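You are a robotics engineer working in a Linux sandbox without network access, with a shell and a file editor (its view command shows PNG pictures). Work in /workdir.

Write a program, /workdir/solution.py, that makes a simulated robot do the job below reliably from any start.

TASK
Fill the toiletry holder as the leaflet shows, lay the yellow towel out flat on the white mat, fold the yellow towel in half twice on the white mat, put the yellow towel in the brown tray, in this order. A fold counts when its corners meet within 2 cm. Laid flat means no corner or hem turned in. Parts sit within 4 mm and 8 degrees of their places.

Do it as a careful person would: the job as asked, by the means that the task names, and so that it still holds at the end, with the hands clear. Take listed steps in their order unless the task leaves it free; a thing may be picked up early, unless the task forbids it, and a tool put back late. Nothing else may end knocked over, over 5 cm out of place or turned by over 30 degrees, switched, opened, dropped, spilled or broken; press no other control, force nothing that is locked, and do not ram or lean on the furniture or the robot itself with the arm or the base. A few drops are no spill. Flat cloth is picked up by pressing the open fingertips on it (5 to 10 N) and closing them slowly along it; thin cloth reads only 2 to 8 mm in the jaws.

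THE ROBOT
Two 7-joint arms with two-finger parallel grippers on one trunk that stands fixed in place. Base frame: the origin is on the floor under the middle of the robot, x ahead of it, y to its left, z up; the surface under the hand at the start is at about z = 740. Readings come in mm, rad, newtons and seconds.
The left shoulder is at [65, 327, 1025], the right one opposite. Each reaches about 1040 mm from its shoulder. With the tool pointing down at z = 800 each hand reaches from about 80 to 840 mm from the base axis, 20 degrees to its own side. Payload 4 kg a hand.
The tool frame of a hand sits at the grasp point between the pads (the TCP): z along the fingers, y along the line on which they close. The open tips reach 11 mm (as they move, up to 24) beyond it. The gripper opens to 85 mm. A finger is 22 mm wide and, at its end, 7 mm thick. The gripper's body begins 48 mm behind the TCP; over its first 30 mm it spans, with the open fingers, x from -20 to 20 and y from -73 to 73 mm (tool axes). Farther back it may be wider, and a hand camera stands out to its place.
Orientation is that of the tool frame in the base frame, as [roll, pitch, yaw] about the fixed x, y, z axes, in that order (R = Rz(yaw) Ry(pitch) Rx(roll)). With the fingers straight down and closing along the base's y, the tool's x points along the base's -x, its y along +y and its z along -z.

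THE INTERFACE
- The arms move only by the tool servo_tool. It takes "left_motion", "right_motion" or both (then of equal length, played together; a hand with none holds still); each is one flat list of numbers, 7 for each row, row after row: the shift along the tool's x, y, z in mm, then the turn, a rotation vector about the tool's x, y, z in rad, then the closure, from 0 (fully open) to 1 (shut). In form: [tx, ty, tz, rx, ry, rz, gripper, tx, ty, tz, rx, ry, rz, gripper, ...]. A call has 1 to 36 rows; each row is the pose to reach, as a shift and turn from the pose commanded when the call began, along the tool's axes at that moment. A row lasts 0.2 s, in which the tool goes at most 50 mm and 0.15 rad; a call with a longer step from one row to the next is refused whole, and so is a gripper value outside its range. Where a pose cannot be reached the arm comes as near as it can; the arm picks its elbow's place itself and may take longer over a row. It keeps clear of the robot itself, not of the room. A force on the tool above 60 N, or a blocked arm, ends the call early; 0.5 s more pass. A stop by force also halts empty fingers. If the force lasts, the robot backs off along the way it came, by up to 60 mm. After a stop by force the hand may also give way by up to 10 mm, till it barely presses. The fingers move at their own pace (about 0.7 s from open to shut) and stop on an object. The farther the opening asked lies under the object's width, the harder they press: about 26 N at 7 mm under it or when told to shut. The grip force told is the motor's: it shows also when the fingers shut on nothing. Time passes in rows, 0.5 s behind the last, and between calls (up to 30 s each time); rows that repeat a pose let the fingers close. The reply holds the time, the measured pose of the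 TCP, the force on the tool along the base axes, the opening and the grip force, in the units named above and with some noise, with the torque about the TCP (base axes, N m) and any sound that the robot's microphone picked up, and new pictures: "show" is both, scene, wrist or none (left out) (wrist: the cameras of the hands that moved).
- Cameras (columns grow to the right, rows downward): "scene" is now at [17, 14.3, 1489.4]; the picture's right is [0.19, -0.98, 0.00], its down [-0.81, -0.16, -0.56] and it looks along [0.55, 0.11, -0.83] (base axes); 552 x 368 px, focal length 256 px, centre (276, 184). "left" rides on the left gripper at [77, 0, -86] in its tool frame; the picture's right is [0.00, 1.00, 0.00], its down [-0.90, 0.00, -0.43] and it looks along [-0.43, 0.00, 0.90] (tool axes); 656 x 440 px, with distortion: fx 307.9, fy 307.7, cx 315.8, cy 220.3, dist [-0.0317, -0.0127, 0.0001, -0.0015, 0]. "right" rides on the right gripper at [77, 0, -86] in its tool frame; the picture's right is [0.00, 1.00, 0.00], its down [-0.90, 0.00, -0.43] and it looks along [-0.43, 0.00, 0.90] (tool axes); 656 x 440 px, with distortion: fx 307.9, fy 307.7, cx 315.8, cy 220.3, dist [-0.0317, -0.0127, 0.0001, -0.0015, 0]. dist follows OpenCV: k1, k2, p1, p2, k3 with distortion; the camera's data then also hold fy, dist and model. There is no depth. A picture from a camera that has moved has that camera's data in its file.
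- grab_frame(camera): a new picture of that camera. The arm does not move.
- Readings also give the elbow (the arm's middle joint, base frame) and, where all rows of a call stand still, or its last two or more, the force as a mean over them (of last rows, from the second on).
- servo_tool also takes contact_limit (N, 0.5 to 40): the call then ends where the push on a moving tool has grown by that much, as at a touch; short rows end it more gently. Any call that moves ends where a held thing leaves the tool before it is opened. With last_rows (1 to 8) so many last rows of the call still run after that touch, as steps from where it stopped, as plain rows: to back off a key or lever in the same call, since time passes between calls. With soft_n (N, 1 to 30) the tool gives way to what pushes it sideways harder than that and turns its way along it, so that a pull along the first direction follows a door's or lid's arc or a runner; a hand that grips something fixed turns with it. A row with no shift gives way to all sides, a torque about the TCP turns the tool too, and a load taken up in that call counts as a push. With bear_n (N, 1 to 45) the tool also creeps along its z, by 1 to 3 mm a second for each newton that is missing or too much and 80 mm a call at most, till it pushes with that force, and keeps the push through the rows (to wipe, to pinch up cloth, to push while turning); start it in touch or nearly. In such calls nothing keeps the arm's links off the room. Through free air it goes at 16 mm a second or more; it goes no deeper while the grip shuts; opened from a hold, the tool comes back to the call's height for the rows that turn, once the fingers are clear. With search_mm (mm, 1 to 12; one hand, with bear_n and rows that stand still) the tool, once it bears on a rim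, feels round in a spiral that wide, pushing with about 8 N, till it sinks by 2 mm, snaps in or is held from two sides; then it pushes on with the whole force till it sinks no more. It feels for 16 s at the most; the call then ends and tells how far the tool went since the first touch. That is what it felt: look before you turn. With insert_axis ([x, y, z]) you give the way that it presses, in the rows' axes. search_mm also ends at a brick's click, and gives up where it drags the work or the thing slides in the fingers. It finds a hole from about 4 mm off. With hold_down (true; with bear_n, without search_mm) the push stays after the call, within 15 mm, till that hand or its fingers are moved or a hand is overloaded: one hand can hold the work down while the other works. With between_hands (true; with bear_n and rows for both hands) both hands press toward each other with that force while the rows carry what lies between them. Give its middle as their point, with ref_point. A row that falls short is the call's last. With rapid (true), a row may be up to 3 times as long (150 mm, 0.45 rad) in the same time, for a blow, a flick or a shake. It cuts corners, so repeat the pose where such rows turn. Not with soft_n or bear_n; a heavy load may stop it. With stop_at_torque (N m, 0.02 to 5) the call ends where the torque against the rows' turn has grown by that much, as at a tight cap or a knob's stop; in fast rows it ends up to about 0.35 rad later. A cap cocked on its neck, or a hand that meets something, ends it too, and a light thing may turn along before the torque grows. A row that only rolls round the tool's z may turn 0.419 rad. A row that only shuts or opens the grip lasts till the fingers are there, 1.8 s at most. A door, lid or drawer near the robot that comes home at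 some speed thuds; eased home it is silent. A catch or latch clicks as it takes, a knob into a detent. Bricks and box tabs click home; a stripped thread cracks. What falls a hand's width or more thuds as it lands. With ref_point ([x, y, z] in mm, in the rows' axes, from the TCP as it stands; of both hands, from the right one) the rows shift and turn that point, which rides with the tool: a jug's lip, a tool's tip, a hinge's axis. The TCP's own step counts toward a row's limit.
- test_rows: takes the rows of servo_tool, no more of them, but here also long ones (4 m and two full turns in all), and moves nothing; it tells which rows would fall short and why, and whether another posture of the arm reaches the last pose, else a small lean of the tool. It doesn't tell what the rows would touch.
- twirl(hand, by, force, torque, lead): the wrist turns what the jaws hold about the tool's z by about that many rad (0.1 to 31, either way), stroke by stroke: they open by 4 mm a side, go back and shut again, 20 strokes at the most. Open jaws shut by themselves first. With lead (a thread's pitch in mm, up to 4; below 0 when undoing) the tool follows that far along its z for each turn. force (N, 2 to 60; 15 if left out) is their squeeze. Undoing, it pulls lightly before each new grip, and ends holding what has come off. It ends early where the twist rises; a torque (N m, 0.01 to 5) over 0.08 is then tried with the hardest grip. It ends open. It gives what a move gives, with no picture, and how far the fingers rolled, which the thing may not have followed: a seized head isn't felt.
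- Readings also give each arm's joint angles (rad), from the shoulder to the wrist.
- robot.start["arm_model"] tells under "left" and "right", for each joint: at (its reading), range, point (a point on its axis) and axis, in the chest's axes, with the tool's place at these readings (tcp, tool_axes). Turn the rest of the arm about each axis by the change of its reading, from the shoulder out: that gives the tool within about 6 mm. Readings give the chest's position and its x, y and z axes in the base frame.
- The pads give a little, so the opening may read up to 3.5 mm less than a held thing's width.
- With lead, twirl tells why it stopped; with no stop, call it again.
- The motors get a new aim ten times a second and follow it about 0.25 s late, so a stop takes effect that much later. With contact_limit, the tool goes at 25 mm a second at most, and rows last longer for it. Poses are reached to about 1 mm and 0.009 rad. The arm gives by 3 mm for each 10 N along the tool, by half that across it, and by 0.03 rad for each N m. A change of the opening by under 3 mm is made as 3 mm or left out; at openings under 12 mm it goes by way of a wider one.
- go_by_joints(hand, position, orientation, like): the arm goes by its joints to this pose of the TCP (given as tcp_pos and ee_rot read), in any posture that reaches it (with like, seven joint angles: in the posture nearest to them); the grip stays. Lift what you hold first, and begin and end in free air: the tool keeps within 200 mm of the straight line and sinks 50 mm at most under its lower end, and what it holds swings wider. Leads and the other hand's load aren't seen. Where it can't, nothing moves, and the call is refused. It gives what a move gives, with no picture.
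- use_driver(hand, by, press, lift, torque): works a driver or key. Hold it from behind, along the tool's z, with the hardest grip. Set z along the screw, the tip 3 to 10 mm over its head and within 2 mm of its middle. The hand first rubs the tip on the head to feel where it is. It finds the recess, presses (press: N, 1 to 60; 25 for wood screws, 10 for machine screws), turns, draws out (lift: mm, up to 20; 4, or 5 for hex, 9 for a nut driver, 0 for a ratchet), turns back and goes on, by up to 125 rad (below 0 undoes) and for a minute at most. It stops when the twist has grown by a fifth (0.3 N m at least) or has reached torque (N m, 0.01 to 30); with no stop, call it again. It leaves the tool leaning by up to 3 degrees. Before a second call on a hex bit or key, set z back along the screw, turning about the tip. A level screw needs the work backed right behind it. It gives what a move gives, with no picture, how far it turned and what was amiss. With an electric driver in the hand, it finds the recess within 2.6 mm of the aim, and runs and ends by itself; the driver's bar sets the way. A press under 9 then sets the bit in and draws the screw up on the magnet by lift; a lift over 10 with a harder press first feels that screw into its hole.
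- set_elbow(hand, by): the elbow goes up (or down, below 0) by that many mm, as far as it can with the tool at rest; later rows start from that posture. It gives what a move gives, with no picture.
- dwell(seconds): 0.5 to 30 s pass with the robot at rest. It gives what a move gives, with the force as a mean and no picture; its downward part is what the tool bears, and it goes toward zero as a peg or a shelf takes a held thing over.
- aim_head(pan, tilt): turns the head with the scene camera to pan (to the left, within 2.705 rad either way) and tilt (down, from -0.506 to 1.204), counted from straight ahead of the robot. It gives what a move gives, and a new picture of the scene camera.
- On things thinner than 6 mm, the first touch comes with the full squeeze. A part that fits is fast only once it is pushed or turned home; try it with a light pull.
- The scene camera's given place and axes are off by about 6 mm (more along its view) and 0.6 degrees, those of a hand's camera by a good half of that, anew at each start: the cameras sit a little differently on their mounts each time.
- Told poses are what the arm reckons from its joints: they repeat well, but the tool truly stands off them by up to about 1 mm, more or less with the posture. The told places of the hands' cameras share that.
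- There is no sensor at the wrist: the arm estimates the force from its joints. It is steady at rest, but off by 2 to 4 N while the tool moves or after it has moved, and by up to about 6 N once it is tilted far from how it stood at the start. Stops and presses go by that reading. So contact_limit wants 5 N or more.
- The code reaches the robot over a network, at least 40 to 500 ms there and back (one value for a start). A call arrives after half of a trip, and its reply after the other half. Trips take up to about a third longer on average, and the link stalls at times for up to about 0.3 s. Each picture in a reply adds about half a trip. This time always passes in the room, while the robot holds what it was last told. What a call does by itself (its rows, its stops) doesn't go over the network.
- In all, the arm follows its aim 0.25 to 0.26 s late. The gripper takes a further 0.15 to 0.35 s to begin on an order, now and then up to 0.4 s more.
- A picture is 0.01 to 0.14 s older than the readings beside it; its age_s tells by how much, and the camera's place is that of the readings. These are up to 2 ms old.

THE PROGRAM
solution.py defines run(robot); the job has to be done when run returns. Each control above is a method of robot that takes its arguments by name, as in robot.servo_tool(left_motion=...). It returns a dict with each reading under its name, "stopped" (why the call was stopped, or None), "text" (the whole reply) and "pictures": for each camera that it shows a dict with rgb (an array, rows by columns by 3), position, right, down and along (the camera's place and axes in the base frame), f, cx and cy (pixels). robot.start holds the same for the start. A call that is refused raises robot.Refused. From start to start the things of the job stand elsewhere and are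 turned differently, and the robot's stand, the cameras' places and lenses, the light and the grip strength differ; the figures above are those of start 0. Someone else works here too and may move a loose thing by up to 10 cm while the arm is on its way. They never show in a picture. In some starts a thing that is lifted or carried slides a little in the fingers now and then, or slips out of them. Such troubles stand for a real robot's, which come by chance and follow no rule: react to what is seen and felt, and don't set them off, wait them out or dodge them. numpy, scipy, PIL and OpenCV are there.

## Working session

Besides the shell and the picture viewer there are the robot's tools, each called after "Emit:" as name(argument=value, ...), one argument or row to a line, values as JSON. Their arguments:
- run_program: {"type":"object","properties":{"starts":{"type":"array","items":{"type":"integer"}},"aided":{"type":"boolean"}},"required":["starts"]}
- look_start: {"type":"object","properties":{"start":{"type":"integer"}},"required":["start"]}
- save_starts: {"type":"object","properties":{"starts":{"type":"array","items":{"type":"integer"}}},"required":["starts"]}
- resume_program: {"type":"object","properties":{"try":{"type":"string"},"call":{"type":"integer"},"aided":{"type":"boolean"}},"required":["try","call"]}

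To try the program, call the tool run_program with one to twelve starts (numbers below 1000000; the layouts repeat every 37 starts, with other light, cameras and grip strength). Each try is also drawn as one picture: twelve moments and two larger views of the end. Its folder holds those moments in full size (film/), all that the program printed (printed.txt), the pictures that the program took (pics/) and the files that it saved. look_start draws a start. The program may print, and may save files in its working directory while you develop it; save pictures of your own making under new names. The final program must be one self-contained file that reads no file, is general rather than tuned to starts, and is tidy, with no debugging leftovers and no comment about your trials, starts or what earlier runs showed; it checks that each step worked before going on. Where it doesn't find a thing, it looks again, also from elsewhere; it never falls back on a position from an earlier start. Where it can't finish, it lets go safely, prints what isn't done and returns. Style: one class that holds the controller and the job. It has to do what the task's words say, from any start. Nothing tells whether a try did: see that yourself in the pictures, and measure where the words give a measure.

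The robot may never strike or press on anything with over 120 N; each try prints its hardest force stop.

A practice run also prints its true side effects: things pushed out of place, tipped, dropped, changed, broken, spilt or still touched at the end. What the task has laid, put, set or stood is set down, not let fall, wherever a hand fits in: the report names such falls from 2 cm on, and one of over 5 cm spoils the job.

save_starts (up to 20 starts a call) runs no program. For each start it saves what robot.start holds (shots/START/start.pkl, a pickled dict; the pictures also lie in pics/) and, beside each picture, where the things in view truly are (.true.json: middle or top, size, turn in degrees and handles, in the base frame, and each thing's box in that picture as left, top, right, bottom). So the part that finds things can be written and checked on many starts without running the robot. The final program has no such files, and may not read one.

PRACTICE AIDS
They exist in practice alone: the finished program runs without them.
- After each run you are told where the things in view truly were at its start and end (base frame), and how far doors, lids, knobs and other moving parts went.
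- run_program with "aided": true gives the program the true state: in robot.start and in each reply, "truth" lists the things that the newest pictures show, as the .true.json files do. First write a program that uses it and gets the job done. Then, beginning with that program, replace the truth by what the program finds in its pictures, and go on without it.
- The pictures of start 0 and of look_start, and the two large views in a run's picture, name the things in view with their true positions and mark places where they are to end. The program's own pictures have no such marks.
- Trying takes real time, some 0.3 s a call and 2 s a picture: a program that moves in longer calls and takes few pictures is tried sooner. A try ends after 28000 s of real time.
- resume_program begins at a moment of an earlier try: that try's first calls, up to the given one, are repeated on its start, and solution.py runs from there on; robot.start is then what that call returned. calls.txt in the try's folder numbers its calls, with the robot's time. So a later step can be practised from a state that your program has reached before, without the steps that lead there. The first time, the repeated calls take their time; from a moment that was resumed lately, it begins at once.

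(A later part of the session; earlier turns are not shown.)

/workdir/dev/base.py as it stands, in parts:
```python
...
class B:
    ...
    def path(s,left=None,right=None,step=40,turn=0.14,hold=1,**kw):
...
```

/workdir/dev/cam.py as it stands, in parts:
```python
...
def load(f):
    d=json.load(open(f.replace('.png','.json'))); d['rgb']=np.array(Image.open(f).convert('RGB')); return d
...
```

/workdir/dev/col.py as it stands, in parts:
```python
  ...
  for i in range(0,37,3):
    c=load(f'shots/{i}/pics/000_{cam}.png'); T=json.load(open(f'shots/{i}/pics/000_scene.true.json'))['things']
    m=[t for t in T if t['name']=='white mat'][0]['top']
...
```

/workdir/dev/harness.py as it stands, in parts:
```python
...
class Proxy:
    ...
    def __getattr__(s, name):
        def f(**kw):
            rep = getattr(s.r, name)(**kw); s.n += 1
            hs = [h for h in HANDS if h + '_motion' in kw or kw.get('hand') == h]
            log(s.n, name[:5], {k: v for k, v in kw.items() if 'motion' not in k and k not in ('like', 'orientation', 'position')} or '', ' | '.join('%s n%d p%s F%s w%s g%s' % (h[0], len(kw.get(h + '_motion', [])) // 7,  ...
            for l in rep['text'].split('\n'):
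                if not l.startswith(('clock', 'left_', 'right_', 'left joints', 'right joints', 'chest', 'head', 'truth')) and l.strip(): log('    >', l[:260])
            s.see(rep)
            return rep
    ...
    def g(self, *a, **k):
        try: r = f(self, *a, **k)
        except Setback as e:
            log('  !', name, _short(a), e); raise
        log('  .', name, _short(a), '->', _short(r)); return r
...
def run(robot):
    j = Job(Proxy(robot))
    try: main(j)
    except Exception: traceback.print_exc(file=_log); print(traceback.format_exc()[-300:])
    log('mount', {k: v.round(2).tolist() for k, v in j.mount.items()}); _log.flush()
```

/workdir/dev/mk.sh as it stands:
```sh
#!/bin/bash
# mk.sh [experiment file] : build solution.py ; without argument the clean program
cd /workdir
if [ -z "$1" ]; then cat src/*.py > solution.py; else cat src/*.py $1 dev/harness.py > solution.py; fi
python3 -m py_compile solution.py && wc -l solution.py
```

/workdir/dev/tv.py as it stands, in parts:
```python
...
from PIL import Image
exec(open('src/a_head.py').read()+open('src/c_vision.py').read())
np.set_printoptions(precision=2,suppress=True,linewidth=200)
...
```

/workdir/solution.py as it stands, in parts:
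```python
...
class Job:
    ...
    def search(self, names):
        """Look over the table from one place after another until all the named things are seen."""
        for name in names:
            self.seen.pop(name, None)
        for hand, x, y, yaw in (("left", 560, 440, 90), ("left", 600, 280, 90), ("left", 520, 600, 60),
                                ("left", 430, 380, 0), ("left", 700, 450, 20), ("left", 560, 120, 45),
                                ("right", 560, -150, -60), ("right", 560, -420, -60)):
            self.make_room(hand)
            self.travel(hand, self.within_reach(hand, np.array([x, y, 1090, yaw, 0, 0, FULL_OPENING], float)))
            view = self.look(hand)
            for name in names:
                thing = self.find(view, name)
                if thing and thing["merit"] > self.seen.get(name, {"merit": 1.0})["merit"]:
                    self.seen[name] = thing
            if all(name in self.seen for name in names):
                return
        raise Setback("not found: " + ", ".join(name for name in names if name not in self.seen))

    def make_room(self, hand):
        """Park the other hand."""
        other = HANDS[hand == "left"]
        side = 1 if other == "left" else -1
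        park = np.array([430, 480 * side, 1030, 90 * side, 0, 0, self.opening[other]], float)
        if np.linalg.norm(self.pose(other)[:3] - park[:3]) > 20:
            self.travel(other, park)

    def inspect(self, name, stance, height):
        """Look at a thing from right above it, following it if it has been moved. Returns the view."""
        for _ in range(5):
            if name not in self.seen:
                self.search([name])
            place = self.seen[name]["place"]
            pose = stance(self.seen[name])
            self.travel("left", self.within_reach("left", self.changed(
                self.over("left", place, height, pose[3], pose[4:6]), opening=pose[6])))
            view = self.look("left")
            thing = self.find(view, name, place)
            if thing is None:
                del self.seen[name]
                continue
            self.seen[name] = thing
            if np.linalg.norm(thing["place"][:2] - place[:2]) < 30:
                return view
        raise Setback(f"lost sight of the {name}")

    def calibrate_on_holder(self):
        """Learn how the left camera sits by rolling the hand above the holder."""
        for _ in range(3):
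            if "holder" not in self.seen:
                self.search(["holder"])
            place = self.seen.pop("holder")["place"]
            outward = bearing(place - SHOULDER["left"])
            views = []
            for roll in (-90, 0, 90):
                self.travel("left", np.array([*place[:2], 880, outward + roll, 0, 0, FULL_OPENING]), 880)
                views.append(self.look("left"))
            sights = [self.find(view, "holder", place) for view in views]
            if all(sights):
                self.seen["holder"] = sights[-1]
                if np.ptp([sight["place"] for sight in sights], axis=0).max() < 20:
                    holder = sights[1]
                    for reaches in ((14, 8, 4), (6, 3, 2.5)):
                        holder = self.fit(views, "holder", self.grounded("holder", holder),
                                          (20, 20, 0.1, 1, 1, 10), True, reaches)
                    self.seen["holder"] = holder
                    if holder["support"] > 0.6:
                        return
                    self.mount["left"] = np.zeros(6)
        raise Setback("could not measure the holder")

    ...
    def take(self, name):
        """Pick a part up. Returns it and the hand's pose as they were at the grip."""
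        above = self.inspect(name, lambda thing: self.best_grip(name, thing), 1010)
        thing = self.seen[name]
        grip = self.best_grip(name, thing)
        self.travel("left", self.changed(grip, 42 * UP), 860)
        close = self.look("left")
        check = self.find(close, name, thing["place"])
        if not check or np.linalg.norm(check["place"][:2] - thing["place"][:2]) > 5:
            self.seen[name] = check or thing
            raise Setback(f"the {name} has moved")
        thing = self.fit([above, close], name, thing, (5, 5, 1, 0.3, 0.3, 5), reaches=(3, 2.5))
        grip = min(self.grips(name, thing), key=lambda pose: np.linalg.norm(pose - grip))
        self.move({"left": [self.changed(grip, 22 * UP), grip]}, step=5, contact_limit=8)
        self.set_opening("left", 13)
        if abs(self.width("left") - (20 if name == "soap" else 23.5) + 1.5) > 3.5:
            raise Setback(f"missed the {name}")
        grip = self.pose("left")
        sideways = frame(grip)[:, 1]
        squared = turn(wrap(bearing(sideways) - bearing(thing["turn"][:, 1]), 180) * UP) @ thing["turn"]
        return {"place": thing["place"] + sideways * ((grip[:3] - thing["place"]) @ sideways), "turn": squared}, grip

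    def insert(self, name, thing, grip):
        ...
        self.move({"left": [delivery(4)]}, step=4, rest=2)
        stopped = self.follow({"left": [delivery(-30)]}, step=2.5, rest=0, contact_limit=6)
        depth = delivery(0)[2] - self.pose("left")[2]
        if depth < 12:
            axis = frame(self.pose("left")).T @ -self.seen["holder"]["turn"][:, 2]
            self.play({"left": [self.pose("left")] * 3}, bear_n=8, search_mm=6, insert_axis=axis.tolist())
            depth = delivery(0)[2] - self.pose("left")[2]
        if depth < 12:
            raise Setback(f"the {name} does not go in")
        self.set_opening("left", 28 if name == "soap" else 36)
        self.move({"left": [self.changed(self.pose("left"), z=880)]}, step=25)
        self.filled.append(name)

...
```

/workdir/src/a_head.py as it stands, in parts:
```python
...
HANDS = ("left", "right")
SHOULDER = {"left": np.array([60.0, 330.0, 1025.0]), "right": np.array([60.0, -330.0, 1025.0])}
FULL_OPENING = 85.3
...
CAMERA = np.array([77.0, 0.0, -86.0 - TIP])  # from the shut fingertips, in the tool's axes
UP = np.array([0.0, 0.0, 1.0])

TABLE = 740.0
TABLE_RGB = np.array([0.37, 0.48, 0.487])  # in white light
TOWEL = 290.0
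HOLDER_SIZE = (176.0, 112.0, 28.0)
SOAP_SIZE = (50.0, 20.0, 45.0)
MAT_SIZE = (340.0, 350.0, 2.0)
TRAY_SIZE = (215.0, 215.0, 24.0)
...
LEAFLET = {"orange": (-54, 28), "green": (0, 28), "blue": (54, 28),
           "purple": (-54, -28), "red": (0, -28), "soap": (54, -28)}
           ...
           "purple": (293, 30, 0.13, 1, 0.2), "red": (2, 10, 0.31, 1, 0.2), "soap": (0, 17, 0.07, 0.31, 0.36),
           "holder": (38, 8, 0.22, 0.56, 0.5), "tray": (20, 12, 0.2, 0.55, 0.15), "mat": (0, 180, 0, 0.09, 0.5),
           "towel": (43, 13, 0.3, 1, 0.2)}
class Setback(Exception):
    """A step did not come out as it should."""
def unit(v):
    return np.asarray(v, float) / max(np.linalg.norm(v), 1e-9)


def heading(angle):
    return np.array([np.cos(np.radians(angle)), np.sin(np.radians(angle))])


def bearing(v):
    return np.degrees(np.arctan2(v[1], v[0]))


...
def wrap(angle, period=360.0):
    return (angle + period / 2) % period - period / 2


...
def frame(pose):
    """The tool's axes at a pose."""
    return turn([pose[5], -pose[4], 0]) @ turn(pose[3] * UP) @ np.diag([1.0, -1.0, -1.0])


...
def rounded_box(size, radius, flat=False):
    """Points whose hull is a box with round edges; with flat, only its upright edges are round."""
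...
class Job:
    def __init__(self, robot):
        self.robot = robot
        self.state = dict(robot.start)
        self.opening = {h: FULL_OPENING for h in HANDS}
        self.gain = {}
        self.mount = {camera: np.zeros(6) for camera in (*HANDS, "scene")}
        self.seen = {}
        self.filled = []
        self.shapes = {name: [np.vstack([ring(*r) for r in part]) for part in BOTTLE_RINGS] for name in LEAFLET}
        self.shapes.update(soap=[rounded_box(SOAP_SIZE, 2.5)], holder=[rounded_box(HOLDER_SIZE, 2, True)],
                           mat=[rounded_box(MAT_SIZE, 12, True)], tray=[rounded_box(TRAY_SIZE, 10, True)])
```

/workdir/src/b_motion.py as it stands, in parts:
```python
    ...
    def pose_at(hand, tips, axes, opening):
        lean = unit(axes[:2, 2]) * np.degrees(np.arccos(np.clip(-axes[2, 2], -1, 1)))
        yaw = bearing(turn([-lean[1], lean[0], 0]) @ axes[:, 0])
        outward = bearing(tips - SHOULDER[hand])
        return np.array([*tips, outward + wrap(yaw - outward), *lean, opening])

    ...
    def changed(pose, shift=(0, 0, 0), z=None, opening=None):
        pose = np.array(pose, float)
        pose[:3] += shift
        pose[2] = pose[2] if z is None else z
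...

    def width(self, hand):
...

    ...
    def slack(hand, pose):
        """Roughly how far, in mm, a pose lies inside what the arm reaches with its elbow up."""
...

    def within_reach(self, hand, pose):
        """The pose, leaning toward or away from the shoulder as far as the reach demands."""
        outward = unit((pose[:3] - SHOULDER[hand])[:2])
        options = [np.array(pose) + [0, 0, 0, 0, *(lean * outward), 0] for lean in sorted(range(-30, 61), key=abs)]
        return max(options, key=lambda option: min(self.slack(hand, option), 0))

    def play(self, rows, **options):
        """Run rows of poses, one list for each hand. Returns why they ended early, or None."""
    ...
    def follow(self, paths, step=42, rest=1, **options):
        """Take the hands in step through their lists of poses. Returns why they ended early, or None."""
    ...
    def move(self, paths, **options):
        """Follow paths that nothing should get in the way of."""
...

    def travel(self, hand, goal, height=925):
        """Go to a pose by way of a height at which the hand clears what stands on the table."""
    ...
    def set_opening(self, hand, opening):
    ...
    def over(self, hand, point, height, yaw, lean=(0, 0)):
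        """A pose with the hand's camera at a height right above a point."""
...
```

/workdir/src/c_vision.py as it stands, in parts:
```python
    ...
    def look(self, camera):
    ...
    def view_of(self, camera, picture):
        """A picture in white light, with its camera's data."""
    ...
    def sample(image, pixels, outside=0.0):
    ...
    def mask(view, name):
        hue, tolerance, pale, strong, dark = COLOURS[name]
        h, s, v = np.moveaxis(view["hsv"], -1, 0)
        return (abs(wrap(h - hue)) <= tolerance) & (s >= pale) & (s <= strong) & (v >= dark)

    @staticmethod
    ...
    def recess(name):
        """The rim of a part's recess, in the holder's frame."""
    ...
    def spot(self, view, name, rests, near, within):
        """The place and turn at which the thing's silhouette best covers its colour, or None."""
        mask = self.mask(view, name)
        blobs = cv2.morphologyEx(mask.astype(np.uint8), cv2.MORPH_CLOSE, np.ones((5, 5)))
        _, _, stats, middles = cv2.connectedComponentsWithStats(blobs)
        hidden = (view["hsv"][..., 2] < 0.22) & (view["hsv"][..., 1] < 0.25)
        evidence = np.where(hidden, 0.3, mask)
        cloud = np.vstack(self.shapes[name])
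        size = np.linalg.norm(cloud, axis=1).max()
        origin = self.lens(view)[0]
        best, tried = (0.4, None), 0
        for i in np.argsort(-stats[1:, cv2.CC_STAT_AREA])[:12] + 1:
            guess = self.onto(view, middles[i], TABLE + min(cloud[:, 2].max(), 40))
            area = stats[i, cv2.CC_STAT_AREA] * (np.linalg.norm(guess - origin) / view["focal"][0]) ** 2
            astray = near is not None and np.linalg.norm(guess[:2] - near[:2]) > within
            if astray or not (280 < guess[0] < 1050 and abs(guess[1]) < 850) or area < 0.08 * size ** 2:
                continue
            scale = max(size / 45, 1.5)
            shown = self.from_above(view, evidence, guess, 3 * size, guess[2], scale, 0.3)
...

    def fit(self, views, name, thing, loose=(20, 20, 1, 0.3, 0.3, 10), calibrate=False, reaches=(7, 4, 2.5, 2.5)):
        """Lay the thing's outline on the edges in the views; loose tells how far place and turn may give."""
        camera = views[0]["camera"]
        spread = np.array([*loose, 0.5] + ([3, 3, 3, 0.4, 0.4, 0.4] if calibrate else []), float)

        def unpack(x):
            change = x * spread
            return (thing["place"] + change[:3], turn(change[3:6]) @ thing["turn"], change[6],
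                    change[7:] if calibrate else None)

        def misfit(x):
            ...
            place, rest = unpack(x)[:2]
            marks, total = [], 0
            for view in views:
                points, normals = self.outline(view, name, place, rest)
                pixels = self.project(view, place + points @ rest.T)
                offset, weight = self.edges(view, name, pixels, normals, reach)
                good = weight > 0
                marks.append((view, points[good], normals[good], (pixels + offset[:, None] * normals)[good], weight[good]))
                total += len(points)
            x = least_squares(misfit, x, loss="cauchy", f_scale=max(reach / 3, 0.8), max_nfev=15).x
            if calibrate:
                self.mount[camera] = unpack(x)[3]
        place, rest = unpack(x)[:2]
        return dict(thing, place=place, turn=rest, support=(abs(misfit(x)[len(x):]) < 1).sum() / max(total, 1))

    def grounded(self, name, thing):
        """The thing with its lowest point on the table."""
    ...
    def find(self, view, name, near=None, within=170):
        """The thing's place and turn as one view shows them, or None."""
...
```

View /workdir/dev/a.png

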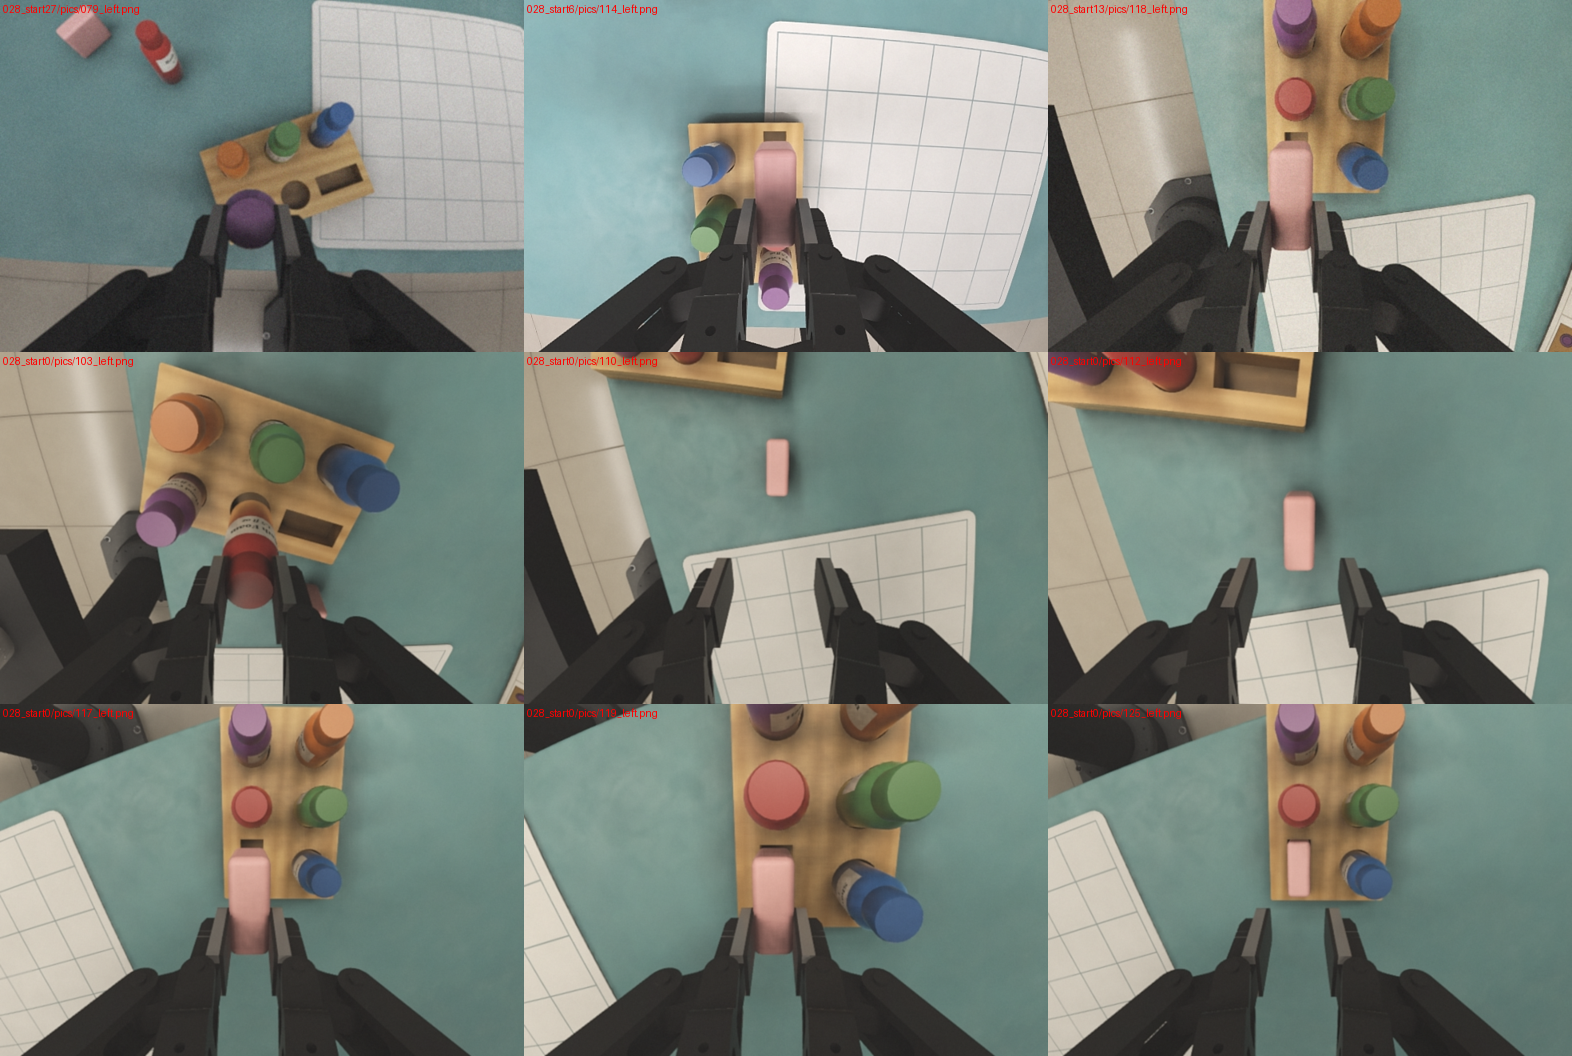

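```bash
cd /workdir; python3 - <<'E'
s=open('src/c_vision.py').read()
s=s.replace('''        return (abs(wrap(h - hue)) <= tolerance) & (s >= pale) & (s <= strong) & (v >= dark)
''','''        mask = (abs(wrap(h - hue)) <= tolerance) & (s >= pale) & (s <= strong) & (v >= dark)
        if name == "holder" and mask.any():
            mask &= v > 0.66 * np.percentile(v[mask], 80)  # its recesses are darker
        return mask
''')
s=s.replace('''        evidence = np.where(hidden, 0.3, mask)
''','''        for other in LEAFLET:
            hidden |= self.mask(view, other)
        evidence = np.where(hidden & ~mask, 0.3, mask)
''')
s=s.replace("best, tried = (0.4, None), 0","best, tried = (0.3, None), 0")
s=s.replace('''    def fit(self, views, name, thing, loose=(20, 20, 1, 0.3, 0.3, 10), calibrate=False, reaches=(7, 4, 2.5, 2.5)):
        """Lay the thing's outline on the edges in the views; loose tells how far place and turn may give."""
''','''    def fit(self, views, name, thing, loose=(20, 20, 0.3, 0.1, 0.1, 10), reaches=(7, 4, 2.5, 2.5), axes=np.eye(3),
            calibrate=False):
        """Lay the thing's outline on the edges in the views.

        loose tells how far it may shift along and turn about the axes. With calibrate, the camera's
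        seat on its mount is fitted too.
        """
''')
s=s.replace('''            return (thing["place"] + change[:3], turn(change[3:6]) @ thing["turn"], change[6],''','''            return (thing["place"] + axes @ change[:3], turn(axes @ change[3:6]) @ thing["turn"], change[6],''')
s=s.replace('''                total += len(points)
''','''                total += np.sum(self.sample(view["hsv"][..., 2], pixels[None]) > 0.22)
''')
open('src/c_vision.py','w').write(s)
s=open('src/a_head.py').read()
s=s.replace('"holder": (38, 8, 0.22, 0.56, 0.5)','"holder": (38, 8, 0.22, 0.6, 0.3)')
s=s.replace('''UP = np.array([0.0, 0.0, 1.0])
''','''UP = np.array([0.0, 0.0, 1.0])
# The hand as balls [x, y, z, radius] about the shut fingertips; those of a finger ride on its pad.
FINGER_BALLS = np.array([[x, y, z, r] for x in (-7, 7)
                         for y, z, r in ((3.5, -4, 4), (8, -22, 6), (17, -38, 8), (24, -52, 8))], float)
BODY_BALLS = np.array([[0, 48, -88, 18], [0, 15, -95, 22], [0, 10, -125, 36], [0, 0, -170, 48], [0, 0, -230, 48],
                       [50, 10, -135, 20], [82, 12, -118, 19], [82, 32, -118, 19]], float)
DIRECTIONS = np.array([d / np.linalg.norm(d) for d in np.mgrid[-2:3, -2:3, -2:3].reshape(3, -1).T if d.any()])
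''')
s=s.replace("        self.filled = []\n","        self.filled = []\n        self.held = None\n")
open('src/a_head.py','w').write(s)
s=open('src/b_motion.py').read()
s=s.replace('''    def within_reach(''','''    def clearance(self, pose, ignore=()):
        """The least gap between a hand at this pose and the things seen on the table."""
        balls = np.vstack([FINGER_BALLS + [0, pose[6] / 2, 0, 0], BODY_BALLS])
        balls = np.vstack([balls, balls * [1, -1, 1, 1]])
        centres, radii = pose[:3] + balls[:, :3] @ frame(pose).T, balls[:, 3]
        gaps = [(centres[:, 2] - radii - TABLE)[balls[:, 2] < -30].min()]
        for name, thing in self.seen.items():
            if name not in ignore and name != "mat":
                along = (centres - thing["place"]) @ thing["turn"] @ DIRECTIONS.T
                gaps += [((along - extent).max(1) - radii).min() for extent in self.extents[name]]
        return min(gaps)

    def within_reach(''')
open('src/b_motion.py','w').write(s)
s=open('src/a_head.py').read()
s=s.replace('''tray=[rounded_box(TRAY_SIZE, 10, True)])
''','''tray=[rounded_box(TRAY_SIZE, 10, True)])
        self.extents = {name: [(part @ DIRECTIONS.T).max(0) for part in parts] for name, parts in self.shapes.items()}
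''')
open('src/a_head.py','w').write(s)
E
cat > src/d_holder.py <<'E'
    # ---------------------------------------------------------------- looking around

    def make_room(self, hand):
        """Park the other hand."""
        other = HANDS[hand == "left"]
        side = 1 if other == "left" else -1
        park = np.array([430, 480 * side, 1030, 90 * side, 0, 0, self.opening[other]], float)
        if np.linalg.norm(self.pose(other)[:3] - park[:3]) > 20:
            self.travel(other, park)

    def search(self, names):
        """Look over the table from one place after another until all the named things are seen."""
        for name in names:
            self.seen.pop(name, None)
        for hand, x, y, yaw in (("left", 560, 460, 90), ("left", 520, 600, 60), ("left", 600, 280, 90),
                                ("left", 430, 380, 0), ("left", 700, 450, 20), ("left", 560, 120, 45),
                                ("left", 480, 720, 90), ("right", 560, -150, -60), ("right", 560, -420, -60)):
            self.make_room(hand)
            self.travel(hand, self.within_reach(hand, np.array([x, y, 1090, yaw, 0, 0, self.opening[hand]], float)))
            view = self.look(hand)
            for name in names:
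                known = self.seen.get(name, {"merit": 1.05})["merit"]
                thing = known < 1.5 and self.find(view, name)
                if thing and thing["merit"] > known:
                    self.seen[name] = thing
            if all(name in self.seen for name in names):
                return
        raise Setback("not found: " + ", ".join(name for name in names if name not in self.seen))

    def inspect(self, name, stance):
        """Look at a thing from right above it, following it if it has been moved. Returns the view."""
        for _ in range(5):
            if name not in self.seen:
                self.search([name])
            place = self.seen[name]["place"]
            pose = stance(self.seen[name])
            self.travel("left", self.within_reach("left", self.changed(
                self.over("left", place, 1010, pose[3], pose[4:6]), opening=pose[6])))
            view = self.look("left")
            thing = self.find(view, name, place)
            if thing is None:
                del self.seen[name]
                continue
            self.seen[name] = thing
            if np.linalg.norm(thing["place"][:2] - place[:2]) < 30:
                return view
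        raise Setback(f"lost sight of the {name}")

    # ---------------------------------------------------------------- filling the holder

    def calibrate_on_holder(self):
        """Learn how the left camera sits by rolling the hand above the holder."""
        for _ in range(3):
            if "holder" not in self.seen:
                self.search(["holder"])
            place = self.seen.pop("holder")["place"]
            outward = bearing(place - SHOULDER["left"])
            views = []
            for roll in (-90, 0, 90):
                self.travel("left", np.array([*place[:2], 880, outward + roll, 0, 0, FULL_OPENING]), 880)
                views.append(self.look("left"))
            sights = [self.find(view, "holder", place) for view in views]
            if all(sights):
                self.seen["holder"] = holder = sights[-1]
                if np.ptp([sight["place"] for sight in sights], axis=0).max() < 20:
                    for reaches in ((20, 12, 6), (6, 3, 2.5)):
                        holder = self.fit(views, "holder", self.grounded("holder", holder), (20, 20, 0.1, 1, 1, 10),
                                          reaches, calibrate=True)
                    if holder["support"] > 0.6:
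                        self.seen["holder"] = holder
                        return
                    self.mount["left"] = np.zeros(6)
        raise Setback("could not measure the holder")

    def track_holder(self, view):
        """Update the holder's place, and that of the parts in it. Tells whether it stood where it was expected."""
        before = self.seen["holder"]
        holder = self.fit([view], "holder", before, (5, 5, 0.1, 0.05, 0.05, 3), (5, 3, 2.5))
        stayed = holder["support"] > 0.45
        if not stayed:
            holder = self.find(view, "holder", before["place"], 220)
            if holder is None:
                self.search(["holder"])
                holder = self.seen["holder"]
            stayed = np.linalg.norm(holder["place"][:2] - before["place"][:2]) < 3
            if not stayed:
                holder = dict(self.grounded("holder", holder), fresh=True)
        elif before.get("fresh"):
            holder = self.fit([view], "holder", dict(holder, fresh=False), (5, 5, 1, 0.7, 0.7, 3), (4, 2.5))
        self.seen["holder"] = holder
        self.seen.update({name: self.seat(name) for name in self.filled})
        return stayed

    def seat(self, name, height=-RECESS_DEPTH):
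        """A part's place and turn when its foot is this high above the rim of its recess."""
        holder = self.seen["holder"]
        middle = HOLDER_SIZE[2] / 2 + height + self.shapes[name][-1][:, 2].max()
        return {"place": holder["place"] + holder["turn"] @ [*LEAFLET[name], middle], "turn": holder["turn"]}

    def is_seated(self, view, name):
        seat = self.seat(name)
        part = self.fit([view], name, seat, (4, 4, 1, 2, 2, 4))
        return part["support"] > 0.35 and np.linalg.norm(part["place"] - seat["place"]) < 5

    def merit(self, pose, name):
        """How well the left hand can stand at a pose and rise from it; 0 is as good as need be."""
        reach = min(self.slack("left", self.changed(pose, lift * UP)) for lift in (0, 110))
        return min(reach, 0) * 20 + min(reach - 15, 0) * 0.1 + min(self.clearance(pose, [name]) - 6, 0)

    def grips(self, name, thing):
        """Poses that take a part, the handiest first: by its top if it stands, from its top's side if it lies."""
        place, axis = thing["place"], thing["turn"][:, 2]
        opening = 42
        if axis[2] < 0.7:
            opening = np.ptp(self.shapes[name][0] @ thing["turn"].T @ np.cross(axis, UP)) + 18
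            options = [(np.append(place[:2] + 4 * top, TABLE + 4 + lean / 5), bearing(top) + side, -lean * top)
                       for top in ([axis[:2], -axis[:2]] if name == "soap" else [axis[:2]])
                       for lean in (35, 45, 25, 55, 15) for side in (0, 180)]
        elif name == "soap":
            ends = [heading(bearing(thing["turn"][:, 0]) + end) for end in (0, 180)]
            options = [(place + [*(-10 * end), 8], bearing(end), lean * end)
                       for lean in (12, 20, 4, 28, -12, 36, -20, -28, -36) for end in ends]
        else:
            outward = unit((place - SHOULDER["left"])[:2])
            options = [(place + 25 * UP, yaw, (0, 0)) for yaw in (90, 120, -90)] + [
                (place + 28 * UP, bearing(outward), lean * outward) for lean in (20, 26, 32, 38, 44)]
        return [self.pose_at("left", tips, frame([0, 0, 0, yaw, *lean]), opening) for tips, yaw, lean in options]

    def carried(self, held, goal, roll):
        """The hand's pose that brings a held part to a goal, rolled about the part's upright axis."""
        change = goal["turn"] @ turn(roll * UP) @ held["turn"].T
        grip = held["grip"]
        return self.pose_at("left", goal["place"] + change @ (grip[:3] - held["place"]), change @ frame(grip), grip[6])

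    def best_roll(self, name, held, goal, rolls):
        """The merit and the roll of the best way to bring a held part to a goal."""
        def merit(roll):
            pose = self.changed(self.carried(held, goal, roll), opening=held["width"] + 8)
            backward = -pose[4:6] @ unit((pose[:3] - SHOULDER["left"])[:2])
            return self.merit(pose, name) - abs(pose[3] - held["grip"][3]) / 200 - max(backward - 25, 0)

        return max((merit(roll), roll) for roll in rolls)

    def free_spot(self, name):
        """A place on the mat where a part can stand, away from the others."""
        others = [thing["place"][:2] for other, thing in self.seen.items() if other not in (name, "mat")]
        spots = [self.seen["mat"]["place"][:2] + [x, y] for x in (0, -60, 50) for y in (0, -80)]
        spot = max(spots, key=lambda spot: min(min(np.linalg.norm(spot - other) for other in others), 260))
        return {"place": np.append(spot, TABLE + MAT_SIZE[2] + self.shapes[name][-1][:, 2].max()), "turn": np.eye(3)}

    def destination(self, name, thing):
        """Where a part goes next and the rolls it may have there: into the holder, or upright onto the mat."""
        if thing["turn"][2, 2] < 0.7:
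            return self.free_spot(name), range(0, 360, 20)
        return self.seat(name), range(0, 360, 180 if name == "soap" else 20)

    def best_grip(self, name, thing):
        best = (-np.inf, None)
        for rank, grip in enumerate(self.grips(name, thing)):
            merit = self.merit(grip, name) - 0.15 * rank
            if merit > best[0]:
                held = dict(thing, grip=grip, width=grip[6] - 20)
                merit += self.best_roll(name, held, *self.destination(name, thing))[0]
                best = max(best, (merit, grip), key=lambda option: option[0])
        if best[0] < -60:
            raise Setback(f"the hand cannot get at the {name}")
        return best[1]

    def take(self, name):
        """Pick a part up and note how it sits in the hand."""
        above = self.inspect(name, lambda thing: self.best_grip(name, thing) if thing["turn"][2, 2] > 0.7
                             else np.array([0, 0, 0, 90, 0, 0, FULL_OPENING]))
        thing = self.seen[name]
        grip = self.best_grip(name, thing)
        self.travel("left", self.changed(grip, 42 * UP), 860 if thing["turn"][2, 2] > 0.7 else 925)
        close = self.look("left")
        check = self.fit([close], name, thing, (5, 5, 0.3, 0.1, 0.1, 5))
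        if check["support"] < 0.4 or np.linalg.norm(check["place"] - thing["place"]) > 5:
            raise Setback(f"the {name} has moved")
        thing = self.fit([above, close], name, thing, (5, 5, 1, 0.1, 0.1, 5), (3, 2.5))
        grip = min(self.grips(name, thing), key=lambda pose: np.linalg.norm(pose - grip))
        self.move({"left": [self.changed(grip, 22 * UP), grip]}, step=5, contact_limit=8)
        self.set_opening("left", 13)
        if not grip[6] - 26 < self.width("left") < grip[6] - 14:
            raise Setback(f"missed the {name}")
        grip = self.pose("left")
        sideways = frame(grip)[:, 1]
        face = max((thing["turn"][:, 0], thing["turn"][:, 1]), key=lambda axis: abs(axis @ sideways))
        skew = wrap(bearing(sideways) - bearing(face), 180) if name == "soap" else 0
        self.held = {"name": name, "grip": grip, "width": self.width("left"), "turn": turn(skew * UP) @ thing["turn"],
                     "place": thing["place"] + sideways * ((grip[:3] - thing["place"]) @ sideways)}

    def holds_part(self):
        return self.held is not None and self.width("left") > self.held["width"] - 5

    def check_hold(self, view):
        """See whether the part has slid in the fingers, and note where it sits now."""
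        held, now = self.held, self.pose("left")
        if not self.holds_part():
            raise Setback(f"the {held['name']} has slipped out")
        change = frame(now) @ frame(held["grip"]).T
        expected = dict(held, grip=now, place=now[:3] + change @ (held["place"] - held["grip"][:3]),
                        turn=change @ held["turn"])
        kept = self.fit([view], held["name"], expected, (0.4, 0.4, 0.4, 0.2, 0.2, 0.2), (4, 2.5), frame(now))
        slid = self.fit([view], held["name"], expected, (4, 0.4, 4, 0.2, 6, 0.2), (24, 14, 7, 4, 2.5), frame(now))
        if slid["support"] > kept["support"] + 0.1:
            self.held = slid

    def insert(self):
        """Carry the held part to the holder and set it into its recess."""
        name = self.held["name"]
        for _ in range(4):
            _, roll = self.best_roll(name, self.held, *self.destination(name, self.held))
            self.travel("left", self.carried(self.held, self.seat(name, 85), roll))
            view = self.look("left")
            self.check_hold(view)
            if self.track_holder(view):
                self.move({"left": [self.carried(self.held, self.seat(name, 16), roll)]}, step=25)
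                view = self.look("left")
                self.check_hold(view)
                if self.track_holder(view):
                    break
        else:
            raise Setback("the holder does not stay in place")

        def pose(height):
            return self.carried(self.held, self.seat(name, height), roll)

        self.follow({"left": [pose(5)]}, step=4, rest=2, contact_limit=8)
        self.follow({"left": [pose(-RECESS_DEPTH - 12)]}, step=2.5, rest=0, contact_limit=6)
        if self.pose("left")[2] > pose(-RECESS_DEPTH / 2)[2] and self.holds_part():
            down = frame(self.pose("left")).T @ -self.seen["holder"]["turn"][:, 2]
            self.play({"left": [self.pose("left")] * 3}, bear_n=8, search_mm=6, insert_axis=down.tolist())
            if self.pose("left")[2] > pose(-RECESS_DEPTH / 2)[2]:
                raise Setback(f"the {name} does not go in")
        self.release_part()

    def release_part(self):
        self.set_opening("left", self.held["width"] + (8 if self.held["name"] == "soap" else 12))
        self.held = None
        self.move({"left": [self.changed(self.pose("left"), z=885)]}, step=25)

    def set_down(self):
        """Stand the held part on the mat."""
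        name = self.held["name"]
        spot = self.free_spot(name)
        self.move({"left": [self.within_reach("left", self.changed(self.pose("left"), z=935))]}, step=25)
        _, roll = self.best_roll(name, self.held, spot, range(0, 360, 20))
        self.travel("left", self.changed(self.carried(self.held, spot, roll), 30 * UP))
        self.check_hold(self.look("left"))
        pose = self.carried(self.held, spot, roll)
        self.follow({"left": [self.changed(pose, 15 * UP), self.changed(pose, -8 * UP)]}, step=2.5, contact_limit=5)
        self.release_part()
        self.seen[name] = spot

    def free_left_hand(self):
        """After a setback: set down what is still held, and rise."""
        if self.holds_part():
            try:
                return self.set_down()
            except Setback:
                if self.holds_part():
                    raise
        self.held = None
        self.set_opening("left", max(self.width("left") + 8, 42))
        now = self.pose("left")
        self.move({"left": [self.within_reach("left", self.changed(now, z=max(now[2], 925)))]}, step=25)

    def place_part(self, name):
        for _ in range(8):
            try:
                self.take(name)
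                if self.held["turn"][2, 2] < 0.7:
                    self.set_down()
                    continue
                self.insert()
                view = self.look("left")
            except Setback as setback:
                print(f"Trying again: {setback}.")
                self.free_left_hand()
                view = self.view_holder()
            self.track_holder(view)
            if self.is_seated(view, name):
                self.filled.append(name)
                self.seen[name] = self.seat(name)
                return
        raise Setback(f"the {name} could not be put into the holder")

    def view_holder(self):
        self.travel("left", self.within_reach("left", self.over("left", self.seen["holder"]["place"], 1060, 90)))
        return self.look("left")

    def fill_holder(self):
        self.search(["holder", "mat", *LEAFLET])
        self.calibrate_on_holder()
        for _ in range(3):
            for name in LEAFLET:
                if name not in self.filled:
                    self.place_part(name)
            if not self.track_holder(self.view_holder()):
                self.track_holder(self.view_holder())
            view = self.look("left")
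            self.filled = [name for name in LEAFLET if self.is_seated(view, name)]
            if len(self.filled) == len(LEAFLET):
                return
        raise Setback("not all parts are in the holder")

E
sed -i 's/^SOAP_SIZE = /RECESS_DEPTH = 20.0\nSOAP_SIZE = /' src/a_head.py
python3 - <<'E'
s=open('/workdir/dev/harness.py').read()
s=s.replace("and l.strip(): log","and l.strip() and l!='taken' and l!=rep.get('stopped'): log").replace("rep.get('stopped') or ''","(rep.get('stopped') or '')[:70].replace('stopped in ','').replace('the force on the tool changed by as much','touch')")
s=s.replace("print(traceback.format_exc()[-300:])","print(traceback.format_exc()[-120:])")
open('/workdir/dev/harness.py','w').write(s)
E
cat > dev/x_all.py <<'E'
TRACE=['find','fit','take','insert','best_grip','is_seated','track_holder','set_down']
def main(j): j.run()
E
dev/mk.sh dev/x_all.py
cat > dev/tv4.py <<'E'
import sys,glob,time,json; sys.path.insert(0,'dev')
from cam import load
exec(''.join(open(f).read() for f in sorted(glob.glob('src/*.py'))))
np.set_printoptions(precision=1,suppress=True,linewidth=200)
class R: start={}
for s in (27,6,13):
    F=sorted(glob.glob(f'runs/028_start{s}/pics/*left.png')); j=Job(R); j.view_of('left',load(F[1])); v=j.view_of('left',load(F[-2]))
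    j.filled=list(LEAFLET)[:3 if s==27 else 5]; t=j.find(v,'holder'); print(t and (t['place'],bearing(t['turn'][:,0]),t['score'],t['support']))
# grip planning on all layouts
for i in range(37):
    T=json.load(open(f'shots/{i}/pics/000_scene.true.json'))['things']; j=Job(R)
    for t in T:
        n=t['name']; k=n.split()[0] if 'bottle' in n else next((k for k in('soap','holder','mat') if k in n),None)
        if k: j.seen[k]=dict(place=np.array(t.get('centre',t.get('top')),float),turn=turn(t['yaw']*UP))
    out=[]; t0=time.time()
    for n in LEAFLET:
        if n not in j.seen: continue
        th=j.seen[n]; g=j.best_grip(n,th); h=dict(th,grip=g,width=g[6]-20); m,r=j.best_roll(n,h,*j.destination(n,th)); p=j.carried(h,j.seat(n),r)
        out.append('%d/%d>%d(%.0f,%.0f)'%(g[3],np.linalg.norm(g[4:6]),p[3],j.merit(g,n),m)); j.seen[n]=j.seat(n)
    print(i,' '.join(out),'%.1f'%(time.time()-t0))
E
python3 dev/tv4.py
```

```text
839 solution.py
(array([549.5, 261.7, 762.4]), np.float64(-68.71473320988598), 0.5365623831748962, np.float64(0.6346666666666667))
None
(array([509.2, 408.8, 759.2]), np.float64(-98.38757029026833), 0.46226635575294495, np.float64(0.47101449275362317))
0 89/0>95(0,-0) 89/0>91(0,-0) 27/20>35(0,-0) 90/0>97(0,-0) 90/0>88(0,-0) -100/20>-17(0,-0) 0.1
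1 90/0>95(0,-0) 9/20>10(0,-0) -1/20>5(0,-0) 89/0>93(0,-0) 12/20>20(0,-0) 36/20>90(0,-0) 0.1
2 89/0>92(0,-0) 89/0>92(0,-0) 89/0>98(0,-0) 89/0>93(0,-0) 89/0>98(0,-0) -15/20>-101(0,-0) 0.1
3 90/0>83(0,-0) 14/19>20(0,-0) 89/0>91(0,-0) 89/0>82(0,-0) 90/0>93(0,-0) -63/20>-98(0,-0) 0.1
4 89/0>81(0,-0) 89/0>94(0,-0) 89/0>95(0,-0) 89/0>88(0,-0) 90/0>84(0,-0) 26/20>99(0,-0) 0.1
5 90/0>87(0,-0) 90/0>96(0,-0) 90/0>85(0,-0) 90/0>87(0,-0) 89/0>86(0,-0) -92/20>-92(0,0) 0.1
6 89/0>92(0,-0) -7/20>-5(0,-0) 89/0>92(0,-0) 1/20>3(0,-0) 90/0>81(0,-0) 13/20>2(0,-0) 0.1
7 89/0>98(0,-0) 89/0>80(0,-0) 89/0>92(0,-0) 9/20>10(0,-0) 5/20>7(0,-0) 1/20>84(0,-0) 0.1
8 90/0>85(0,-0) 8/20>18(0,-0) 2/20>2(0,-0) 89/0>87(0,-0) 89/0>88(0,-0) -55/20>-89(0,-0) 0.1
9 90/0>91(0,-0) 89/0>99(0,-0) 89/0>99(0,-0) 89/0>94(0,-0) 89/0>83(0,-0) -74/20>-96(0,-0) 0.1
10 89/0>99(0,-0) 89/0>88(0,-0) 89/0>94(0,-0) 89/0>91(0,-0) 90/0>85(0,-0) 114/20>96(0,-0) 0.1
11 4/20>2(0,-0) 89/0>81(0,-0) 90/0>83(0,-0) 89/0>85(0,-0) 89/0>97(0,-0) 60/20>96(0,-0) 0.1
12 89/0>85(0,-0) 10/20>13(0,-0) 89/0>82(0,-0) 89/0>82(0,-0) 90/0>99(0,-0) 101/20>69(0,-0) 0.1
13 90/0>85(0,-0) 8/20>7(0,-0) 89/0>91(0,-0) 23/20>23(0,0) 90/0>91(0,-0) 73/20>82(0,-0) 0.1
14 89/0>93(0,-0) 5/20>9(0,-0) 10/20>1(0,-0) 1/19>3(0,-0) 89/0>86(0,-0) 28/20>97(0,-0) 0.1
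15 89/0>80(0,-0) 89/0>81(0,-0) 90/0>92(0,-0) 89/0>81(0,-0) 89/0>99(0,-0) 63/20>90(0,-0) 0.1
16 90/0>87(0,-0) 89/0>92(0,-0) 89/0>95(0,-0) 90/0>91(0,-0) 11/20>28(0,-0) -19/3>14(0,-8) 0.1
17 7/20>43(0,-0) 89/0>82(0,-0) 10/20>79(0,-0) 90/0>100(0,-0) 89/0>100(0,-0) 7/20>-79(0,-0) 0.1
18 25/20>18(0,-0) 90/0>86(0,-0) 90/0>81(0,-0) 16/20>65(0,-0) 89/0>99(0,-0) 20/20>89(0,-0) 0.1
19 90/0>92(0,-0) 89/0>86(0,-0) 89/0>88(0,-0) 89/0>85(0,-0) 10/20>11(0,-0) 51/20>87(0,-0) 0.1
20 89/0>91(0,-0) 89/0>82(0,-0) 90/0>98(0,-0) 90/0>81(0,-0) 89/0>87(0,-0) -63/20>-91(-0,-0) 0.1
21 90/0>82(0,-0) 89/0>88(0,-0) 90/0>96(0,-0) 6/20>14(0,-0) 89/0>86(0,-0) -61/20>-96(0,-0) 0.1
22 89/0>85(0,-0) -18/20>-48(0,-0) 15/20>56(0,-0) 89/0>92(0,-0) 89/0>86(0,-0) -88/20>-99(0,-0) 0.1
23 5/20>6(0,-0) 10/20>10(0,-0) 90/0>87(0,-0) -3/20>-2(0,-0) 0/20>2(0,-0) 79/20>54(0,-0) 0.1
24 0/20>2(0,-0) 8/20>9(0,-0) 89/0>89(0,0) 18/20>27(0,-0) 90/0>95(0,-0) -115/20>-91(0,-0) 0.1
25 89/0>98(0,-0) 89/0>91(0,-0) 89/0>87(0,-0) 89/0>86(0,-0) 89/0>93(0,-0) -5/19>-54(0,-0) 0.1
26 89/0>80(0,-0) 89/0>82(0,-0) 90/0>83(0,-0) 89/0>97(0,-0) 16/20>23(0,-0) -3/20>-89(0,-0) 0.1
27 90/0>95(0,-0) -4/20>-3(0,-0) 90/0>92(0,-0) 1/31>19(0,-0) 89/0>98(0,-0) -42/20>-68(0,-0) 0.1
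28 90/0>92(0,-0) 89/0>83(0,-0) 90/0>82(0,-0) 89/0>83(0,-0) 89/0>96(0,-0) -21/20>-89(0,-0) 0.1
29 89/0>95(0,-0) 89/0>86(0,-0) 1/19>5(0,-0) 89/0>87(0,-0) -9/20>-12(0,-0) -54/27>80(-0,-1) 0.1
30 90/0>91(0,-0) 89/0>83(-0,-0) 90/0>89(0,-0) 89/0>98(0,-0) 89/0>93(0,-0) 43/20>94(0,-0) 0.1
31 89/0>88(0,-0) 89/0>88(0,-0) 89/0>79(0,-0) 89/0>98(0,-0) 89/0>81(0,-0) -28/20>-92(0,-0) 0.1
32 89/0>96(0,-0) 90/0>95(0,-0) 89/0>99(0,-0) 90/0>87(0,-0) 90/0>95(0,-0) -90/20>-86(0,-0) 0.1
33 89/0>81(0,-0) 90/0>98(0,-0) 89/0>90(0,-0) 89/0>98(0,-0) -10/20>-67(0,-0) 100/20>85(0,-0) 0.1
34 89/0>95(0,-0) 89/0>85(0,-0) 90/0>94(0,-0) 89/0>83(0,-0) 89/0>86(0,-0) 82/20>90(0,-0) 0.1
35 90/0>94(0,-0) 90/0>89(0,-0) 89/0>99(0,-0) 89/0>82(0,-0) 89/0>89(0,-0) 0/20>80(0,-0) 0.1
36 8/20>9(0,-0) 90/0>83(0,-0) -6/20>-8(0,-0) 90/0>94(0,-0) 1/20>-1(0,-0) 30/20>95(0,-0) 0.1
```

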